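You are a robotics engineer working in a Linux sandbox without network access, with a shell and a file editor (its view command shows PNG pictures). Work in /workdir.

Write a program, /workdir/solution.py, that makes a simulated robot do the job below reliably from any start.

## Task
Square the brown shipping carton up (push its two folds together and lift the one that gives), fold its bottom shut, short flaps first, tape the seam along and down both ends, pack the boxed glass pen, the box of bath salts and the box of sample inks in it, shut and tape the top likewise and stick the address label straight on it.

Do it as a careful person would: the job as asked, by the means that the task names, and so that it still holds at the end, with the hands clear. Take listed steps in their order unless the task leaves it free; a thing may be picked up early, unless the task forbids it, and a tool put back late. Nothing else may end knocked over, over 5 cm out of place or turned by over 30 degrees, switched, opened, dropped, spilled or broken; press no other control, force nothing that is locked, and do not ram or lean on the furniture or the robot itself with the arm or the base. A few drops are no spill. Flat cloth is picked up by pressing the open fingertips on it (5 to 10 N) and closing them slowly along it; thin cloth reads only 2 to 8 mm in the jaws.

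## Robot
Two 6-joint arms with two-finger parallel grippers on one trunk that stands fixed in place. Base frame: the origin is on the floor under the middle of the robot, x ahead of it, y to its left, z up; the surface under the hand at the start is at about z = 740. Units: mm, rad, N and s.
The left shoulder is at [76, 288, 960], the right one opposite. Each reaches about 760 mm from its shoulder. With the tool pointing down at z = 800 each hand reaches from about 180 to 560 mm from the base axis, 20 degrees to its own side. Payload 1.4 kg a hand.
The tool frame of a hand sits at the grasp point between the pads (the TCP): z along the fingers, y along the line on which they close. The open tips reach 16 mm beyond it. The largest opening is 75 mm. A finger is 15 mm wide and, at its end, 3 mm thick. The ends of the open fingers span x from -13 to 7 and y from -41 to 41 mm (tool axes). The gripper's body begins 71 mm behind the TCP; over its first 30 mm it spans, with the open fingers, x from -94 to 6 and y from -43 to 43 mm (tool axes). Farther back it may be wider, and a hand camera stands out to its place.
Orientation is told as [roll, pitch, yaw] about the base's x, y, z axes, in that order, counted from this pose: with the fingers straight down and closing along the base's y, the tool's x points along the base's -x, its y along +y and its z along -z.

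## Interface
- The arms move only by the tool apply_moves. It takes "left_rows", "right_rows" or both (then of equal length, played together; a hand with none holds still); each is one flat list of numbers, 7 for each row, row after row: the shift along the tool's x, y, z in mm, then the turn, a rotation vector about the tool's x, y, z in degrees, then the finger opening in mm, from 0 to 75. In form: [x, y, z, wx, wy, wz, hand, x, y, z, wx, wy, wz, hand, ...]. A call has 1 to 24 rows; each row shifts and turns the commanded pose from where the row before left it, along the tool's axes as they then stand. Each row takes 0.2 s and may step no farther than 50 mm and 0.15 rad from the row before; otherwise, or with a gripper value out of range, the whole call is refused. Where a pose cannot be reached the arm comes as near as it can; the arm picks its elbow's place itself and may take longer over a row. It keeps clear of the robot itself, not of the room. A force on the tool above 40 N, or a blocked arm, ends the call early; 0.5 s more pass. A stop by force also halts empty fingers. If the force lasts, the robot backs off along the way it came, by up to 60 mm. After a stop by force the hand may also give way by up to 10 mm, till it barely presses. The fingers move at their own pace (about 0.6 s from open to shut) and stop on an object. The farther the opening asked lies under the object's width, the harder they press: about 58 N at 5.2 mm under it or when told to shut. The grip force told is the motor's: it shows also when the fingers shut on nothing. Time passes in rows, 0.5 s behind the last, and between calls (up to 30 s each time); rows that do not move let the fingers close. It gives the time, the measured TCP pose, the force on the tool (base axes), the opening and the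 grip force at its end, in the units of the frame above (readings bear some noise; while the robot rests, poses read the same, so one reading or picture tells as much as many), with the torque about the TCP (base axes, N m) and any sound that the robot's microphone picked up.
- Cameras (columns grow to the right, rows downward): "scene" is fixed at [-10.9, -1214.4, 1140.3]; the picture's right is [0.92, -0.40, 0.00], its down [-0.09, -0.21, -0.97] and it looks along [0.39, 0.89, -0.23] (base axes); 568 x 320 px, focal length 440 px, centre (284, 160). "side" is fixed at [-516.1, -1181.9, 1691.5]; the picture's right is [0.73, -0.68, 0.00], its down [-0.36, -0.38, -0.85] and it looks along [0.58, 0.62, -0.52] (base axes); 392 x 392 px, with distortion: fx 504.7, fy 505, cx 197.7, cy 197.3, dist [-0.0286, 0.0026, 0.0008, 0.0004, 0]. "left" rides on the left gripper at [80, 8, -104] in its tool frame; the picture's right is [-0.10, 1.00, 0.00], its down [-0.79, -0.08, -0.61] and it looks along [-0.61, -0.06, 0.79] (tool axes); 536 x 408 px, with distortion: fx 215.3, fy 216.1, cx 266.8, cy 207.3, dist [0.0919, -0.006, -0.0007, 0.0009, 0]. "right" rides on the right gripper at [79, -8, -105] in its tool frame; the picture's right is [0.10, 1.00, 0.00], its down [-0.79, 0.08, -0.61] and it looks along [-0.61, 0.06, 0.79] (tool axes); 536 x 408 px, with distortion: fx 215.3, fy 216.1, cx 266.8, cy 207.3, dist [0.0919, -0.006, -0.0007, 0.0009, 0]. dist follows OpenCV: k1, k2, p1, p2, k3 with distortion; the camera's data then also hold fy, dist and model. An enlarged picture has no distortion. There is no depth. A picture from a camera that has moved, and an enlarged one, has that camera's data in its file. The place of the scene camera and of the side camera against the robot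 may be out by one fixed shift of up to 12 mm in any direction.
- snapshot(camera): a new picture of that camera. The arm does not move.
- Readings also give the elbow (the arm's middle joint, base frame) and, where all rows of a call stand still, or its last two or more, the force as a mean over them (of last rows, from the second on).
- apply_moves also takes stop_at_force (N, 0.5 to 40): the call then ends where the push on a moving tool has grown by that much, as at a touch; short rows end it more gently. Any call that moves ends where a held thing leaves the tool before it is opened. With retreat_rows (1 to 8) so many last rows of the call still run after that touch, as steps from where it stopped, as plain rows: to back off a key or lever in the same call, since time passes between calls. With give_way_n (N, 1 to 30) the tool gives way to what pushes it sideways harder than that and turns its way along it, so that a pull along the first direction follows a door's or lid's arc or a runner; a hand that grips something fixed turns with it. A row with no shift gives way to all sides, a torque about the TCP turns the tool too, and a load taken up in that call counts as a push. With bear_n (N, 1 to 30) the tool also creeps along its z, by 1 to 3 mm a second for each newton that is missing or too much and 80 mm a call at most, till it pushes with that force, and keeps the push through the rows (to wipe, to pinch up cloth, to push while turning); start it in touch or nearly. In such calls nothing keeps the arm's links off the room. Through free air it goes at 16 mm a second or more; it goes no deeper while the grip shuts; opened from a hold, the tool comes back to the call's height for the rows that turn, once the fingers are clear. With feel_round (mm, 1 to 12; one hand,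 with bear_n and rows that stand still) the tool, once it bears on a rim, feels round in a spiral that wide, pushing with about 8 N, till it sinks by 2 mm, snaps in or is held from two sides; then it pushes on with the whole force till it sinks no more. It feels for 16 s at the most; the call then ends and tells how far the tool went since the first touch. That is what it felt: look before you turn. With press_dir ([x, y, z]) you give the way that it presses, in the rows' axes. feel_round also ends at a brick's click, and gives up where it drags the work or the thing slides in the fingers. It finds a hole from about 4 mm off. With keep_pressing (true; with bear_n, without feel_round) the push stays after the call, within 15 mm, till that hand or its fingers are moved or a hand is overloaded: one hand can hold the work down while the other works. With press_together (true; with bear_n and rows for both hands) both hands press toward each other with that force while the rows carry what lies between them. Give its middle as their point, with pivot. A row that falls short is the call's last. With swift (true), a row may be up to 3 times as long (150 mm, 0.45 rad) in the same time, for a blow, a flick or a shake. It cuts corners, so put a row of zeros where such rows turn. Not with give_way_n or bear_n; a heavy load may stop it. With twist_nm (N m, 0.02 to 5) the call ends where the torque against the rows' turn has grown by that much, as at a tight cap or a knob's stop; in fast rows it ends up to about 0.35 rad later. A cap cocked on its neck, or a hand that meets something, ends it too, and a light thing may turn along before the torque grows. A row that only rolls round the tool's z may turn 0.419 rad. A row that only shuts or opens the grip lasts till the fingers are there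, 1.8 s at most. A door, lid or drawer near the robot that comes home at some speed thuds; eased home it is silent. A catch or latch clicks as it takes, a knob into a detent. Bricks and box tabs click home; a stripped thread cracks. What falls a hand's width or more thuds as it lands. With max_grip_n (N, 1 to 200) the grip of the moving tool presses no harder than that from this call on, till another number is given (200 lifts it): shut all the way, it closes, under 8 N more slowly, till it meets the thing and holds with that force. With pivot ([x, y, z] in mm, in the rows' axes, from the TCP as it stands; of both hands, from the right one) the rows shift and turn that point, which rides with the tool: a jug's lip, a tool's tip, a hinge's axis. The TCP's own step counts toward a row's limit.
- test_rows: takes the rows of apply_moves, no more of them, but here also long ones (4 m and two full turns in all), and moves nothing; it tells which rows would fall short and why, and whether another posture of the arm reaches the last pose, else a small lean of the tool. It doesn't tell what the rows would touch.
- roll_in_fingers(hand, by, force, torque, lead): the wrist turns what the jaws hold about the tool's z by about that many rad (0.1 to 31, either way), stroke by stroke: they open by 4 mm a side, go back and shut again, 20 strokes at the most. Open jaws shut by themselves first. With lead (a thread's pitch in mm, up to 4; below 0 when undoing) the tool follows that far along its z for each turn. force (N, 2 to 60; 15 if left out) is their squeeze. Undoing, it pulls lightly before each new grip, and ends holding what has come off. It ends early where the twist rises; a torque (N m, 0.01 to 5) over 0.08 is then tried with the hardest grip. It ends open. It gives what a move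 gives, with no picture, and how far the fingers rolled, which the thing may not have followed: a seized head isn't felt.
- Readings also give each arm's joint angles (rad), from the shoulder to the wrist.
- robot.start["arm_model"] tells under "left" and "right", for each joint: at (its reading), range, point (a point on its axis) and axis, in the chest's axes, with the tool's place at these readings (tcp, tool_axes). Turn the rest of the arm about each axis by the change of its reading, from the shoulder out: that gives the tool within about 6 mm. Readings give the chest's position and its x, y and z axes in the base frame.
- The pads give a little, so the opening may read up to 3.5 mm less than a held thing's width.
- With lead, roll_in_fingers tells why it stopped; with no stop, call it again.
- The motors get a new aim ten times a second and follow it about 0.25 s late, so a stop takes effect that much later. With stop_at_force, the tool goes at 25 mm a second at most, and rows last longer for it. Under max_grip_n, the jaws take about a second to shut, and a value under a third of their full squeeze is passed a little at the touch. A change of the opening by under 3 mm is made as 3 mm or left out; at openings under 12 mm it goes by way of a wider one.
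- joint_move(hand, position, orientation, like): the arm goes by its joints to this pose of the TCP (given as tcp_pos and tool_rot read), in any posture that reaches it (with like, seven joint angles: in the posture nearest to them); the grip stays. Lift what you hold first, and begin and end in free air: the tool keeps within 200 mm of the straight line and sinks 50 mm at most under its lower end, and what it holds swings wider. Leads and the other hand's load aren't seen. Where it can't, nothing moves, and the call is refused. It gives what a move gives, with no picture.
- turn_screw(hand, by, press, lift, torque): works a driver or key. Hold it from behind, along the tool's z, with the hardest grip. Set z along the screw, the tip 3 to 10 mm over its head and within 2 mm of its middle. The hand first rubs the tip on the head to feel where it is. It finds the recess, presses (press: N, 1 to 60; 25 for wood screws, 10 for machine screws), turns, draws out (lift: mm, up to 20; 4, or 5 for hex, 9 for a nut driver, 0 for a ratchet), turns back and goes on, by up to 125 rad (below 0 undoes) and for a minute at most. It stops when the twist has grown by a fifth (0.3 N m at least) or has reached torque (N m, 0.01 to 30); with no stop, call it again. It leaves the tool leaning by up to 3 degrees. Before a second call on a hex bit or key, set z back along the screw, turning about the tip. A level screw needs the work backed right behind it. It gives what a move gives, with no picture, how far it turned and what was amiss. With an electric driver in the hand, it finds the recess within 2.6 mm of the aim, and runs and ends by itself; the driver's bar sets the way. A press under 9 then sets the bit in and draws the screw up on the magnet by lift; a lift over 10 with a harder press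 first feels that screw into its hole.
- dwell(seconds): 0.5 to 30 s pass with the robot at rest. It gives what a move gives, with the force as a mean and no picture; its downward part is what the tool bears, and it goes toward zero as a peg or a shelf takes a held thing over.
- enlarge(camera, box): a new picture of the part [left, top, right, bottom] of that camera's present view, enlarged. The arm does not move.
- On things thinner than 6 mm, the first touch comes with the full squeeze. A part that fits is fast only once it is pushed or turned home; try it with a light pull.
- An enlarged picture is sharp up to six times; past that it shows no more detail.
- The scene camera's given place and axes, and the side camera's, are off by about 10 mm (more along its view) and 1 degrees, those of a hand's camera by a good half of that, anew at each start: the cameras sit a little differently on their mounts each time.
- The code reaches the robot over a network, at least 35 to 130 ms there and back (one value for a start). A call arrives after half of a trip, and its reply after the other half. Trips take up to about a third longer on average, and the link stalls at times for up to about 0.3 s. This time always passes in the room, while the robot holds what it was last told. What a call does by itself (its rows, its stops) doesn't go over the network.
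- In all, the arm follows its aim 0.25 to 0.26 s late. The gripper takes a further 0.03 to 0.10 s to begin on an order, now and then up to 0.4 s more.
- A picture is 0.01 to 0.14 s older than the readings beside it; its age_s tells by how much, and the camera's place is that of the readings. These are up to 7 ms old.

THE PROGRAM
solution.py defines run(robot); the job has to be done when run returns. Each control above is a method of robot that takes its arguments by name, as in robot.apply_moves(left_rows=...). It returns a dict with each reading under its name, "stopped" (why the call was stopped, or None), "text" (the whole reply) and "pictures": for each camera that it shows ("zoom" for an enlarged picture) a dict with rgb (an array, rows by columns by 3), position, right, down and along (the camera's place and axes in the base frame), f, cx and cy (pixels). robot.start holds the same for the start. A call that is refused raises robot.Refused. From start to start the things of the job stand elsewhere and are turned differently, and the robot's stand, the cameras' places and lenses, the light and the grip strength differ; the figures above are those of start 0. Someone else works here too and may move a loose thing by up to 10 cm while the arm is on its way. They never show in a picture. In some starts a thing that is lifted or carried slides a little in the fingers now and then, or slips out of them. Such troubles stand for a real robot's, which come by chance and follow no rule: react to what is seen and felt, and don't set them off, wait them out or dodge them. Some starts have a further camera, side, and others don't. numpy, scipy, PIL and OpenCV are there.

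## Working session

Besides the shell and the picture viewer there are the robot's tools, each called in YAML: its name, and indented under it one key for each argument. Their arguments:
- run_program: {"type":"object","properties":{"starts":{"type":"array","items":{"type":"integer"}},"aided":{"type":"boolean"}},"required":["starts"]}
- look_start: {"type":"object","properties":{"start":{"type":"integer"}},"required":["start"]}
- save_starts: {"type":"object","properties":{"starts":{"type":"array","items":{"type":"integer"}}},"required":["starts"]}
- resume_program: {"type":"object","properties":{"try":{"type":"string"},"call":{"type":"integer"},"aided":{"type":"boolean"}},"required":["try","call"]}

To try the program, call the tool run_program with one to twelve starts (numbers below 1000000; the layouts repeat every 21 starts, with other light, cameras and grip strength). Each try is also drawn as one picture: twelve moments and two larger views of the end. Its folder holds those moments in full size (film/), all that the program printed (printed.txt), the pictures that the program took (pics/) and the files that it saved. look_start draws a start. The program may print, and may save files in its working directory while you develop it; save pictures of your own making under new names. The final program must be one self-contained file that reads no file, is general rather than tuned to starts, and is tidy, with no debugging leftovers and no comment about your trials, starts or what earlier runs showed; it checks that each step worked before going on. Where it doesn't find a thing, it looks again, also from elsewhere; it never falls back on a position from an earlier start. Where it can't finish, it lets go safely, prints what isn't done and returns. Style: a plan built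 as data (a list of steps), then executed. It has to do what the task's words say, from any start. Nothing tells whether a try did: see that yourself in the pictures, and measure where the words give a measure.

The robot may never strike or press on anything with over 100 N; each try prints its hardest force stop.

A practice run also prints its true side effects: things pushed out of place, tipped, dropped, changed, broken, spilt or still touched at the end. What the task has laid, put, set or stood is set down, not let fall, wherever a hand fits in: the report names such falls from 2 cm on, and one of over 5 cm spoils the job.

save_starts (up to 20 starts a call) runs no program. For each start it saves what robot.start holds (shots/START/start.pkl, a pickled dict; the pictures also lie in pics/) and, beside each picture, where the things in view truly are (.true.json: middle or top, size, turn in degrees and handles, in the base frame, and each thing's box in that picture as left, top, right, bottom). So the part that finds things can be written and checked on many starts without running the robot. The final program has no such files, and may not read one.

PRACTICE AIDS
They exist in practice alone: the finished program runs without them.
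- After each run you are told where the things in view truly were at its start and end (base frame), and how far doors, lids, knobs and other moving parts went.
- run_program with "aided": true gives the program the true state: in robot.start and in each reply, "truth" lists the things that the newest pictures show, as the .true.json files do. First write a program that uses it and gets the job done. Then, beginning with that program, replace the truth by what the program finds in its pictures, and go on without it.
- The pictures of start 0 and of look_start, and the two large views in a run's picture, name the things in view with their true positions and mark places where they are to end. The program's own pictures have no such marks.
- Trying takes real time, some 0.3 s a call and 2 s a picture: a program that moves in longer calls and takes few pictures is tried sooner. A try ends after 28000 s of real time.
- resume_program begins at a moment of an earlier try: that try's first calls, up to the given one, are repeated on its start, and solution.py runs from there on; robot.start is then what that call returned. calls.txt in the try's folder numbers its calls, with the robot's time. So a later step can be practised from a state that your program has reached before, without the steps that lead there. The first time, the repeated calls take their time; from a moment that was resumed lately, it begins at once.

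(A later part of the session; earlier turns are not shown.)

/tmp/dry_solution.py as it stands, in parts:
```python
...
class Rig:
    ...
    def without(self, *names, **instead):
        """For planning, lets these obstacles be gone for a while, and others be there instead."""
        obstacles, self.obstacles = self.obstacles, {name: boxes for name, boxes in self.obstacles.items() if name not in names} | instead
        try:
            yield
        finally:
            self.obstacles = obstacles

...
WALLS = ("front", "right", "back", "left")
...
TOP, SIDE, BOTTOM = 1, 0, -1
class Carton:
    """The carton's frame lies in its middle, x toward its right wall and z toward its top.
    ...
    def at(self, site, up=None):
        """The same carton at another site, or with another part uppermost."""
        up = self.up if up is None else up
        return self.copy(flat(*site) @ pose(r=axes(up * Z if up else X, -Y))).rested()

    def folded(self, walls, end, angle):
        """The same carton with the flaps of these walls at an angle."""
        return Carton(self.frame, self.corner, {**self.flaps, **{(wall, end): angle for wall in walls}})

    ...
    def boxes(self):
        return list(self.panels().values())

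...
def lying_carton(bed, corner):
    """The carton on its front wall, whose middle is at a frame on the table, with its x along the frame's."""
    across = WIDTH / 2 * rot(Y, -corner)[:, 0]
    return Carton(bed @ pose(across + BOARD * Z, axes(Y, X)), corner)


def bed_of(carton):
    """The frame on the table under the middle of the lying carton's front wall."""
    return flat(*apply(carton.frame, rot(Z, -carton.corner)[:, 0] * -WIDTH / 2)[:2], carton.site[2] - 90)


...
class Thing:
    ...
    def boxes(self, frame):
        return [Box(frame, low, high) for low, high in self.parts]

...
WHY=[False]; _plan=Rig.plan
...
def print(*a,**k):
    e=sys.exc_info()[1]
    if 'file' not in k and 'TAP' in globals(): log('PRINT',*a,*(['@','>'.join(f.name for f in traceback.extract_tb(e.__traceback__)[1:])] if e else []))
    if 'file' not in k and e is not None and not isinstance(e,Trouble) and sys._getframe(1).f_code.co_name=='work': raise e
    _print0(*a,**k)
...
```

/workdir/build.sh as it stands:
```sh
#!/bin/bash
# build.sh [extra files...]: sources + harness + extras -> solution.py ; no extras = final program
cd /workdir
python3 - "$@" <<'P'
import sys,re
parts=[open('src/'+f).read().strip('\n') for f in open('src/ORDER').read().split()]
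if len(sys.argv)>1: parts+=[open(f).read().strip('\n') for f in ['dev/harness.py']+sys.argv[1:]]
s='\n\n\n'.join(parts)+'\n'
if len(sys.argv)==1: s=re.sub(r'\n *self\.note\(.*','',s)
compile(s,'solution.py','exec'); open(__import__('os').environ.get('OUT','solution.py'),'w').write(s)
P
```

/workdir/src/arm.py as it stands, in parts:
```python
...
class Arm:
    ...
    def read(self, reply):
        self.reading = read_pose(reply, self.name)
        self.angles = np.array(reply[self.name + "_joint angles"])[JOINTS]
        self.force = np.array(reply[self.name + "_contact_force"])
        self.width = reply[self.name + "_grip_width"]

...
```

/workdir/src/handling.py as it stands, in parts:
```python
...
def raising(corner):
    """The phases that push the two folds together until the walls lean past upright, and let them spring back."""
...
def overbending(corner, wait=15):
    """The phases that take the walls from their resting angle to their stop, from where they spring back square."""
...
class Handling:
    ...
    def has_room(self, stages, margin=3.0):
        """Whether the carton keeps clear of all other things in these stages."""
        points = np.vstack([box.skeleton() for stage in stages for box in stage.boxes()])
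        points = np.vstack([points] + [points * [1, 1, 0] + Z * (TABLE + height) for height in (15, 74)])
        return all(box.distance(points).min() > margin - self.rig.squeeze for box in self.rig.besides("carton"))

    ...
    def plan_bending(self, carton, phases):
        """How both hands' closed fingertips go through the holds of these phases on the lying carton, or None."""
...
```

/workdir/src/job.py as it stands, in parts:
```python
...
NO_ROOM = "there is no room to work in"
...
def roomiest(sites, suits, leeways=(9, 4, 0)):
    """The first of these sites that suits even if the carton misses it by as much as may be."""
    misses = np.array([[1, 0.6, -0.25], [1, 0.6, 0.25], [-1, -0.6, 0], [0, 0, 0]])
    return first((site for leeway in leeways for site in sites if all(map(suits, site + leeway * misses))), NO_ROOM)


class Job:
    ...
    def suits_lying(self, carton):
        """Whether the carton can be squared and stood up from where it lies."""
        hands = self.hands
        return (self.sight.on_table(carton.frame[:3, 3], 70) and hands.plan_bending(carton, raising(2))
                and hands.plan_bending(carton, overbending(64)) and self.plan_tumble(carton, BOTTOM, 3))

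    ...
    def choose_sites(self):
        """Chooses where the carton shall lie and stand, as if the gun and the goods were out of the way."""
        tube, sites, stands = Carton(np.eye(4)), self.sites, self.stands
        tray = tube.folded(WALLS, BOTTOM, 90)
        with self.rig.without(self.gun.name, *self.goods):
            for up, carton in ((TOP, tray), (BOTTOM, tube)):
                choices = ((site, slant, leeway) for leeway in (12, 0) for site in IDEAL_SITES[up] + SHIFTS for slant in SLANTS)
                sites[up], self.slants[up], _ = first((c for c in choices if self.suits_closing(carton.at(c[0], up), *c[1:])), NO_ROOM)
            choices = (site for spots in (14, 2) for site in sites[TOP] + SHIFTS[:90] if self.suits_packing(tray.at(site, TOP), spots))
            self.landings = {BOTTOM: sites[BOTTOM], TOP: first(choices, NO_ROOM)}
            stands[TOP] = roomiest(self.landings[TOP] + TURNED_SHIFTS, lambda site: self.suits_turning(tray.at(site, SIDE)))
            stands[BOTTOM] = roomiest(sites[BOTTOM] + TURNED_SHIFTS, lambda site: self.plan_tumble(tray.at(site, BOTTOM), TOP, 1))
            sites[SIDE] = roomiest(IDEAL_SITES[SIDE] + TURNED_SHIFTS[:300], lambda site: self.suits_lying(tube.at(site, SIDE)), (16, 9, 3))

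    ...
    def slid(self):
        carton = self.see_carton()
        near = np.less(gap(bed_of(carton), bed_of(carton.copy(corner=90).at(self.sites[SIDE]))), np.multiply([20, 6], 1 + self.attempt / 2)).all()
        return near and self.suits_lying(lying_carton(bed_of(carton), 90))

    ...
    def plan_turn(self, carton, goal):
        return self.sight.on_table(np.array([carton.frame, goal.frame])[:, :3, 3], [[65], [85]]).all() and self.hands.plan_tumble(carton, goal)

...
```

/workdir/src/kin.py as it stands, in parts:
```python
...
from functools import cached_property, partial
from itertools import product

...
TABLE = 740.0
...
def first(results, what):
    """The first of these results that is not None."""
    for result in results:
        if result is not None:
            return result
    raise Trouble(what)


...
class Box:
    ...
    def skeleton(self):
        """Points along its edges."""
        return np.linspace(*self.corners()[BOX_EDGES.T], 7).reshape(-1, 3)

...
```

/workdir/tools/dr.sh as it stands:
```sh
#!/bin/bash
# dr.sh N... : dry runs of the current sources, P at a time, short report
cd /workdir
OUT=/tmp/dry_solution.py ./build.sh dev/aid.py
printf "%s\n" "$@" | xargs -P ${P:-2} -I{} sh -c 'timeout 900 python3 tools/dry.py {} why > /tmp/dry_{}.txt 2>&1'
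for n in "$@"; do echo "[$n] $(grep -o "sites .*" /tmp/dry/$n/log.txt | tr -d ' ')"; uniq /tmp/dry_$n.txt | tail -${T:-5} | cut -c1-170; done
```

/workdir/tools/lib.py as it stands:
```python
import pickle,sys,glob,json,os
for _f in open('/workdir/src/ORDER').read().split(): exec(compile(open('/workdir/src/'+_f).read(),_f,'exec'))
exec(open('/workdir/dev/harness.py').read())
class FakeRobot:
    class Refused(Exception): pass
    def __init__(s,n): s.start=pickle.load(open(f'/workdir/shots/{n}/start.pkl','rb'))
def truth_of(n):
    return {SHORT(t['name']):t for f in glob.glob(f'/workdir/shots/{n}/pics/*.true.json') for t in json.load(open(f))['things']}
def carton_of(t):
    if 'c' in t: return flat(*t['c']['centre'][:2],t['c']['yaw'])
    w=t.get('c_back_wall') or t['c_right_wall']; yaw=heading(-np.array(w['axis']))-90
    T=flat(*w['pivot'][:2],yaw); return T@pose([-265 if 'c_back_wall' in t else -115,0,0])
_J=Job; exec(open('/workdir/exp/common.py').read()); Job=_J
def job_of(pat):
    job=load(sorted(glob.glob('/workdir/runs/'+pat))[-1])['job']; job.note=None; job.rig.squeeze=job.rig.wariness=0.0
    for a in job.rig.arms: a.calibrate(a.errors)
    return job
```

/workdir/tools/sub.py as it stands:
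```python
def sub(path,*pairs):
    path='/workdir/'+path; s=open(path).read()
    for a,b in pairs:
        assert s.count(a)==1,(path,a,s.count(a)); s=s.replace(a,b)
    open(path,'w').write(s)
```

View /workdir/runs/084_start15/film.png

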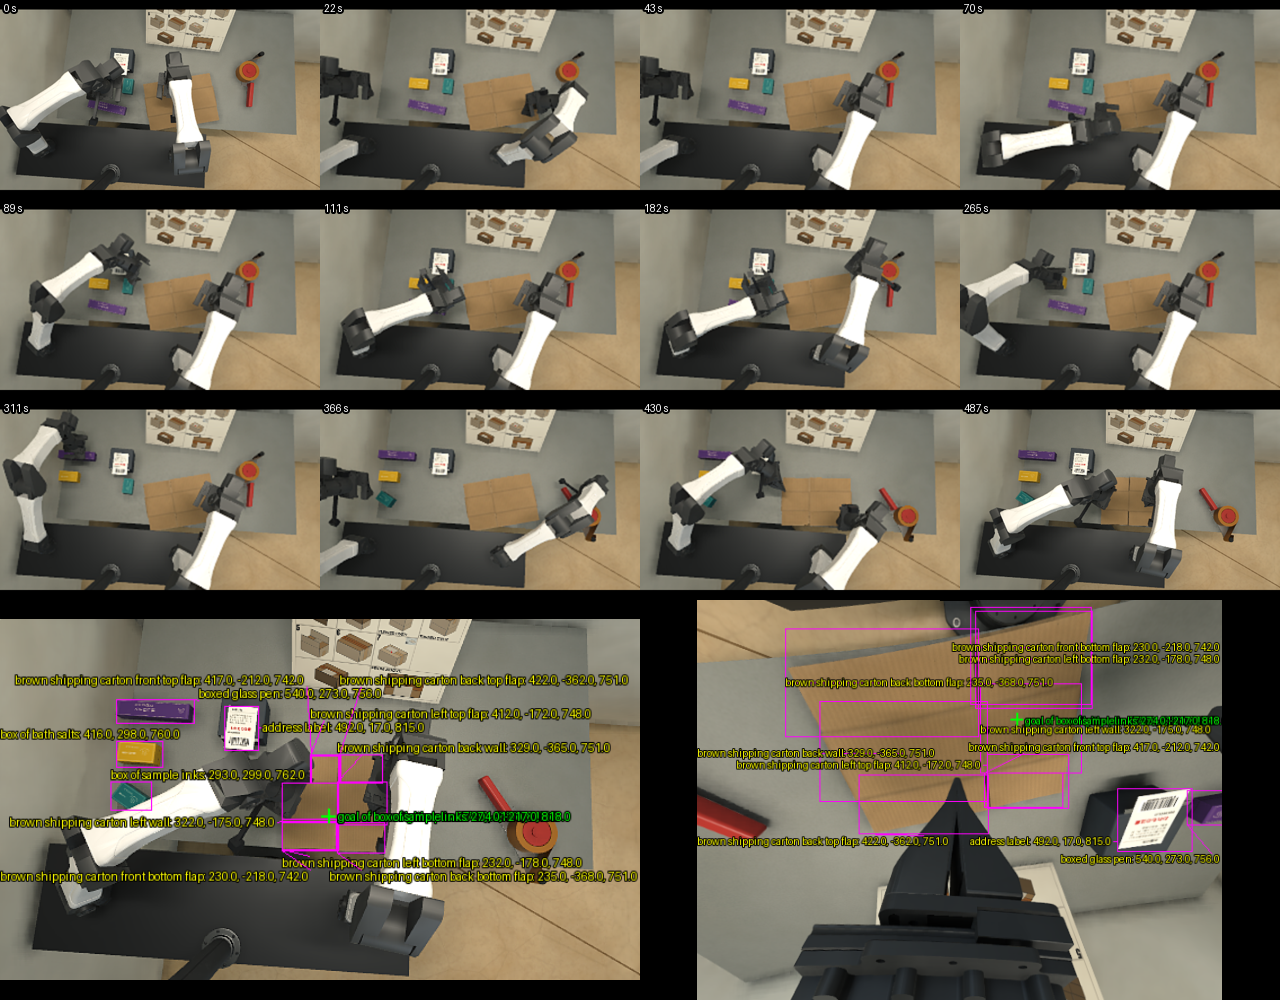

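```bash
cd /workdir && grep -n "def skeleton" -A8 src/kin.py; cat > /tmp/e.py <<'E'
exec(open('/workdir/tools/sub.py').read())
sub('src/handling.py',
('''        points = np.vstack([box.skeleton() for stage in stages for box in stage.boxes()])
        points = np.vstack([points] + [points * [1, 1, 0] + Z * (TABLE + height) for height in (15, 74)])
''','''        outlines = [np.vstack([box.skeleton() for box in stage.boxes()]) for stage in stages]
        points = np.vstack(outlines + [outline * [1, 1, 0] + Z * (TABLE + height)
                                       for outline, stage in zip(outlines, stages) if stage.corner < 100 for height in (15, 74)])
'''))
sub('src/job.py',
('''    misses = np.array([[1, 0.6, -0.25], [1, 0.6, 0.25], [-1, -0.6, 0], [0, 0, 0]])
    return first((site for leeway in leeways for site in sites if all(map(suits, site + leeway * misses))), NO_ROOM)
''','''    misses = np.array([[1, 0.6, -0.25], [1, 0.6, 0.25], [-1, -0.6, 0]])
    suiting = tee(filter(suits, sites), len(leeways))
    return first((site for leeway, sites in zip(leeways, suiting) for site in sites if all(map(suits, site + leeway * misses))), NO_ROOM)
'''),
('(16, 9, 3))','(16, 9, 4, 0))'),
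('return near and self.suits_lying(lying_carton(bed_of(carton), 90))','return near and (self.attempt > 2 or self.suits_lying(lying_carton(bed_of(carton), 90)))'))
E
python3 /tmp/e.py; grep -n "import" src/kin.py; sed -i 's/from itertools import product/from itertools import product, tee/' src/kin.py
cat > /tmp/t.py <<'E'
exec(open('/workdir/tools/lib.py').read())
job=job_of('084_start15/ck_*s4*'); h=job.hands; rig=job.rig
tube=Carton(np.eye(4)); tray=tube.folded(WALLS,BOTTOM,90); WHY[0]='print'
with rig.without(job.gun.name,*job.goods):
  for s in ([320,-220,3],[335,-230,3],[350,-240,3],[350,-250,-5],[350,-280,-5],[370,-300,-5]):
    c=tube.at(s,SIDE); print(s)
    for n,ph in (('raise',raising(2)),('over',overbending(64))):
        st=[lying_carton(bed_of(c),x.corner) for p in ph for x in p.holds]
        print(' ',n,'room',h.has_room(st[::2]),bool(h.plan_bending(c,ph)))
    print('  up',bool(job.plan_turn(c,c.at(s,BOTTOM))),bool(job.plan_turn(c,c.at([430,-185,3],BOTTOM))))
E
python3 /tmp/t.py | cut -c1-150 | uniq
```

```text
168:    def skeleton(self):
169-        """Points along its edges."""
170-        return np.linspace(*self.corners()[BOX_EDGES.T], 7).reshape(-1, 3)
171-
172-    def entry(self, eye, rays):
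173-        """After how many of their lengths rays from an eye enter the box; infinity where they miss it."""
174-        start, ways = (eye - self.frame[:3, 3]) @ self.frame[:3, :3], rays @ self.frame[:3, :3] + 1e-9
175-        a, b = (-self.half - start) / ways, (self.half - start) / ways
176-        near, far = np.minimum(a, b).max(axis=-1), np.maximum(a, b).min(axis=-1)
1:import re
2:from collections import namedtuple
3:from contextlib import contextmanager, suppress
4:from functools import cached_property, partial
5:from itertools import product
7:import cv2
8:import numpy as np
9:from scipy.ndimage import gaussian_filter1d, map_coordinates
10:from scipy.spatial.transform import Rotation
[320, -220, 3]
  raise room True True
  over room True True
  up True True
[335, -230, 3]
  raise room True True
  over room True True
  up True True
[350, -240, 3]
  raise room True True
  over room True True
  up True True
[350, -250, -5]
  no plan left 23 layers: 14:2['label'] 15:2['label'] 16:2['label'] 17:-0['touched'] 18:2['label'] 19:2['label']
  raise room True False
  no plan left 20 layers: 0:2['label'] 1:2['label'] 2:2['label'] 3:2['label'] 4:2['label'] 5:2['label'] 6:2['label'] 7:2['label'] 8:-4['touched']
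  over room True False
  up True True
[350, -280, -5]
  raise room True True
  over room True True
  no plan right 12 layers: no chain
  up True False
[370, -300, -5]
  no plan left 23 layers: 17:-0['touched']
  raise room True False
  no plan left 20 layers: 8:2['label']
  over room True False
  no plan right 12 layers: 0:reach(-1)
  up True False
```

```bash
cd /workdir && P=2 T=3 tools/dr.sh 15 14 5 7
```

```text
[15] sites{1:[420,-180,3],-1:[430,-185,3],0:[320.0,-230.0,3.0]}{1:33,-1:40}{1:[315.0,-270.0,3.0],-1:[340.0,-215.0,-5.0]}[420-1803]
stand the carton bottom up: the hands cannot turn the carton over
Done.
15 dry: robot s 1248 cpu s 384
[14] sites{1:[450,-165,3],-1:[430,-170,3],0:[380.0,-200.0,3.0]}{1:40,-1:40}{1:[405.0,-195.0,11.0],-1:[430.0,-170.0,3.0]}[450-1653]
stand the carton bottom up: the hands cannot turn the carton over
Done.
14 dry: robot s 1062 cpu s 100
[5] sites{1:[450,-165,3],-1:[430,-170,3],0:[410.0,-200.0,3.0]}{1:40,-1:40}{1:[420.0,-165.0,11.0],-1:[430.0,-170.0,3.0]}[450-1653]
Done.
5 dry: robot s 1111 cpu s 82
[7] sites{1:[450,-165,3],-1:[430,-170,3],0:[395.0,-215.0,-5.0]}{1:40,-1:40}{1:[405.0,-165.0,11.0],-1:[415.0,-170.0,3.0]}[450-1653]
Done.
7 dry: robot s 1163 cpu s 92
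```

```bash
cd /workdir && cat src/carrying.py src/packing.py
```

```text
# ----------------------------------------------------------------------------------------------------------------------
# Taking things and setting them down
# ----------------------------------------------------------------------------------------------------------------------

HOVER = 60 * Z


def load_of(thing, grasp):
    return dict(held=moved(inv(grasp), thing.balls()), weight=thing.weight, middle=inv(grasp)[:3, 3])


class Carrying:
    """Takes things and sets them down."""

    def __init__(self, rig, sight):
        self.rig, self.sight, self.loads, self.lost = rig, sight, {}, []

    def rate(self, arm, thing, frames, grasps, spare=16):
        """For each frame of the thing and each grasp, how awkward it is to take it there or to set it down."""
        tools = np.reshape(frames, (-1, 1, 4, 4)) @ np.reshape(grasps, (-1, 4, 4))
        costs = np.zeros(tools.shape[:2])
        for above in (0 * Z, HOVER):
            qs, slack = arm.chain.inverse(pose(above) @ tools)
            free = np.full(len(qs), -1.0)
            if (slack > 0).any():
                free[slack > 0] = self.rig.clearance(arm, qs[slack > 0], (thing.name, "table", "arm"), min(thing.width + spare, 75), touched=[TABLE_TOP])
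            costs += np.where(free > 2, 60 * np.maximum(0.3 - slack, 0) ** 2 + 0.01 * np.maximum(25 - free, 0) ** 2, np.inf).reshape(costs.shape)
        return costs

    def room_at(self, thing, frames):
        """For frames of a thing, how far it would be from all others; below 0 where it would not lie safely on the table."""
        balls, frames = thing.balls(), np.array(frames)
        centres = balls[:, :3] @ frames[:, :3, :3].transpose(0, 2, 1) + frames[:, None, :3, 3]
        room = np.min([(box.distance(centres) - balls[:, 3]).min(axis=1) for box in self.rig.besides(thing.name) + TRUNK], axis=0)
        return np.where(self.sight.on_table(frames[:, :3, 3], 40) & (self.sight.on_table(centres, 5).mean(axis=1) > 0.75), room, -50)

    def plan_move(self, arm, thing, grasps, grasp_costs, spots, spot_costs):
        """The best grasp with which to take the thing to one of these spots, and that spot; or None."""
        here = self.rate(arm, thing, thing.frame, grasps)[0] + grasp_costs
        usable = np.argsort(here)[:min(np.isfinite(here).sum(), 16)]
        room, spots = self.room_at(thing, spots), np.array(spots)
        spot_costs = np.where(room > 10, spot_costs + 0.005 * np.maximum(45 - room, 0) ** 2, np.inf)
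        free = np.argsort(spot_costs)[:min(np.isfinite(spot_costs).sum(), 600)]
        if not len(usable) or not len(free):
            return None
        costs = self.rate(arm, thing, spots[free], np.array(grasps)[usable]) + here[usable] + spot_costs[free, None]
        spot, grasp = np.unravel_index(costs.argmin(), costs.shape)
        return (grasps[usable[grasp]], spots[free[spot]]) if np.isfinite(costs.min()) else None

    def hover(self, arm, thing, grasp):
        """Takes the open hand over the thing, and follows it till two looks agree on where it lies."""
        rig = self.rig
        for _ in range(5):
            spare = first((spare if np.isfinite(self.rate(arm, thing, thing.frame, grasp, spare)) else None for spare in (34, 24, 16)),
                          f"the {thing.name} no longer lies as the grasp needs it")
            rig.fingers({arm: min(thing.width + spare, 75)})
            rig.travel(arm, pose(HOVER) @ thing.frame @ grasp)
            rig.settle(arm)
            if self.sight.relook(arm, thing):
                return
        raise Trouble(f"the {thing.name} does not stay where it is seen")

    def take(self, arm, thing, grasp):
        rig = self.rig
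        rig.park(rig.other(arm))
        self.hover(arm, thing, grasp)
        at, opening = thing.frame @ grasp, arm.grip
        thing.home = thing.frame if thing.home is None else thing.home
        rig.straight({arm: [shifted(at, 0.7 * HOVER), shifted(at, 12 * Z)]}, step=15)
        if rig.settle(arm):
            rig.straight({arm: at}, rows=2)
            rig.settle(arm, within=1.5)
            rig.fingers({arm: 0}, max_grip_n=thing.squeeze)
        if arm.grip or abs(arm.width + 1 - thing.width) > 5:
            rig.fingers({arm: opening}, max_grip_n=200)
            rig.straight({arm: shifted(at, HOVER)})
            self.sight.relook(arm, thing)
            raise Trouble(f"the hand has missed the {thing.name}")
        self.hold(arm, thing, inv(thing.frame) @ arm.tool)
        thing.seen_grasp = None
        thing.seen_grasp = self.sight.grasp_of(arm, thing)
        rig.straight({arm: shifted(at, HOVER)}, step=12)

    def hold(self, arm, thing, grasp):
        self.loads[arm], thing.grasp = thing, grasp
        self.rig.obstacles.pop(thing.name, None)
        vars(arm).update(load_of(thing, grasp))

    def regard(self, arm):
        """Looks whether the load has slid in the fingers, and tells so."""
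        thing = self.loads[arm]
        seen = None if thing.seen_grasp is None else self.sight.grasp_of(arm, thing)
        if seen is None or np.less(gap(seen, thing.seen_grasp), (2.5, 1.5)).all():
            return False
        self.hold(arm, thing, thing.grasp @ inv(thing.seen_grasp) @ seen)
        thing.seen_grasp = seen
        return True

    def let_go(self, arm, spare):
        arm.unload()
        arm.relax()
        self.rig.fingers({arm: min(self.loads.pop(arm).width + spare, 75)}, max_grip_n=200)

    def set_down(self, arm, frame):
        rig, thing = self.rig, self.loads[arm]
        rig.travel(arm, pose(HOVER) @ frame @ thing.grasp)
        self.regard(arm)
        at = frame @ thing.grasp
        rig.straight({arm: [shifted(at, 0.8 * HOVER), shifted(at, 8 * Z)]}, step=15)
        rig.settle(arm)
        rig.straight({arm: at}, {arm: -(thing.weight + 1) * Z}, rows=4, at=arm.middle)
        self.let_go(arm, 20)
        self.sight.place(thing, frame)
        rig.straight({arm: shifted(at, HOVER)}, step=15)
        self.sight.relook(arm, thing)

    def move(self, arm, thing, *choices):
        """Takes a thing to one of many spots, and tells whether it can. The choices are the arguments of plan_move."""
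        plan = self.plan_move(arm, thing, *choices)
        if plan:
            self.take(arm, thing, plan[0])
            self.set_down(arm, plan[1])
        return bool(plan)

    def plan_drag(self, arm, thing, grasps, grasp_costs):
        """The way of the fingertips that drag a box by its top to where the hand can take it, or None."""
        shifts = np.mgrid[-150:61:30, -120:121:30, 0:1].reshape(3, -1).T
        frames = np.array([shifted(thing.frame, shift) for shift in shifts])
        costs = (self.rate(arm, thing, frames, grasps, 34) + grasp_costs).min(axis=1) + np.linalg.norm(shifts, axis=1) / 20
        for k in np.argsort(costs)[:np.isfinite(costs).sum()]:
            stages = [thing.frame, *line([thing.frame, frames[k]])]
            room, tops = self.room_at(thing, stages), [apply(stage, thing.size / 2 * Z) for stage in stages]
            points = np.array([tops[0] + 25 * Z, *tops, tops[-1] + 25 * Z])
            way = room.min() >= min(room[0], 3) and self.rig.plan(arm, **fingertip_layers(points, np.tile(Z, (len(points), 1)), 40),
                                                                  grip=0, ignore=(thing.name, "arm"), room=3)
            if way:
                return way
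        return None

    def drag(self, arm, thing, grasps, grasp_costs):
        rig = self.rig
        rig.park(rig.other(arm))
        self.sight.inspect(arm, thing)
        way = first([self.plan_drag(arm, thing, grasps, grasp_costs)], f"the hand cannot get at the {thing.name}")
        shift = way.poses[-1, :3, 3] - way.poses[0, :3, 3]
        rig.fingers({arm: 0})
        rig.travel(arm, way.qs[0])
        rig.settle(arm)
        rig.straight({arm: way.poses[[1, 1]]}, {arm: [0 * Z, -4 * Z]}, rows=3)
        rig.straight({arm: way.poses[2:-1]}, {arm: 2 * unit(shift + 1e-6) - 4 * Z}, step=8)
        self.sight.place(thing, shifted(thing.frame, shift))
        rig.straight({arm: way.poses[-2:]}, rows=3)
        self.sight.inspect(arm, thing)

    def recover(self):
        """Backs the hands off. Sets down what they hold where they took it, and finds what has slipped out of them."""
        rig = self.rig
        rig.call("dwell", seconds=1)
        for arm, thing in list(self.loads.items()):
            if arm.has_lost_load():
                self.let_go(arm, 75)
                self.lost.append(thing)
                thing.frame = thing.lying(*arm.tool[:2, 3], 0)
        for arm in rig.arms:
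            rig.withdraw(arm)
        for arm, thing in list(self.loads.items()):
            self.set_down(arm, thing.frame)
        while self.lost:
            self.sight.search(self.lost[0])
            self.lost.pop(0)
# ----------------------------------------------------------------------------------------------------------------------
# Packing
# ----------------------------------------------------------------------------------------------------------------------

Seat = namedtuple("Seat", "across above turned leans off_centre depth")
SEATS = {"pen": Seat(48, 0, 0, [20], -4, 7), "bath salts": Seat(-15, 0, 0, [0, 4, 8], -4, 9), "inks": Seat(-15, 40, 90, [0, 4], 13, 6)}
Descent = namedtuple("Descent", "way end")


def floor_of(carton):
    """The frame on the upright carton's floor, with x along it to the robot's right."""
    return seam_of(carton) @ pose(-Z * (HEIGHT - BOARD))


def packing_grasps(thing):
    return [box_grasp(thing, flipped, 0, 0, *SEATS[thing.name][-2:]) for flipped in (False, True)]


class Packing:
    """The right hand lowers the goods into the carton."""

    def __init__(self, rig, carrying):
        self.rig, self.carrying = rig, carrying

    def plan(self, carton, thing, grasp):
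        """How the hand takes a thing down between the open flaps to its seat, or None.

        A leaning box is set on its near edge, and settles when it is let go."""
        arm, seat, floor, best = self.rig.right, SEATS[thing.name], floor_of(carton), None
        walls = [box for name, box in carton.panels().items() if name[-1] != BOTTOM]
        places, leans = np.mgrid[-45:46:7.5, -10:36:5].reshape(2, -1)
        heights = np.linspace(235, seat.above + 110, 5)
        for flip, lean in product((0, 180), seat.leans):
            end = pose([0, seat.across, seat.above + thing.size[2] / 2], rot(Z, seat.turned + flip))
            leaning = turn([0, seat.across - thing.span(end, Y) / 2, seat.above], X, lean) @ end @ grasp
            layers = [poses_of(np.column_stack([np.full(len(places), leaning[0, 3]), places, np.full(len(places), height)]),
                               spun(X, np.radians(leans - lean)) @ leaning[:3, :3]) for height in heights]
            layers += [np.tile(shifted(leaning, above * (Z - Y * np.tan(np.radians(lean)))), (len(places), 1, 1)) for above in (44, 0)]
            with arm.supposing(**load_of(thing, grasp), link_balls=arm.link_balls + [0, 0, 0, 11]):
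                way = self.rig.plan(arm, floor @ np.array(layers), lean / 12, touched=[walls] * len(layers), grip=thing.width + 6, room=-8,
                                    ignore=("carton", "table", "arm", *SEATS))
            if way and (best is None or way.cost < best.way.cost):
                best = Descent(way, floor @ end)
        return best

    def lower(self, carton, thing):
        rig, arm, no_way = self.rig, self.rig.right, f"the hand finds no way into the carton with the {thing.name}"
        rig.travel(arm, first([self.plan(carton, thing, thing.grasp)], no_way).way.qs[0])
        self.carrying.regard(arm)
        way, end = first([self.plan(carton, thing, thing.grasp)], no_way)
        rig.travel(arm, way.qs[0])
        rig.settle(arm)
        rig.straight({arm: [*way.poses[1:-1], blend(way.poses[-2], way.poses[-1], 0.8)]}, step=12, degrees=3)
        self.note("lowered")
        if not rig.settle(arm):
            rig.straight({arm: way.poses[-2::-1]}, step=15, degrees=4)
            raise Trouble(f"something is in the way of the {thing.name}")
        rig.straight({arm: way.poses[-1]}, {arm: -(thing.weight + 0.5) * Z}, rows=3, at=arm.middle)
        self.carrying.let_go(arm, 10)
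        thing.frame = end
        rig.straight({arm: way.poses[-2::-1]}, step=15, degrees=4)
```

```bash
cd /workdir && ls && cat src/ORDER && wc -l src/*.py
```

```text
build.sh
dev
exp
pics
runs
shots
solution.py
src
src_old_055
src_old_056
src_old_059
src_old_077
start0
tools
kin.py cam.py fit.py arm.py rig.py carton.py calib.py things.py sight.py handling.py carrying.py taping.py packing.py label.py job.py
   244 src/arm.py
   151 src/calib.py
   113 src/cam.py
   170 src/carrying.py
    98 src/carton.py
   147 src/fit.py
   381 src/handling.py
   466 src/job.py
   243 src/kin.py
   100 src/label.py
    61 src/packing.py
   394 src/rig.py
   246 src/sight.py
   123 src/taping.py
    94 src/things.py
  3031 total
```

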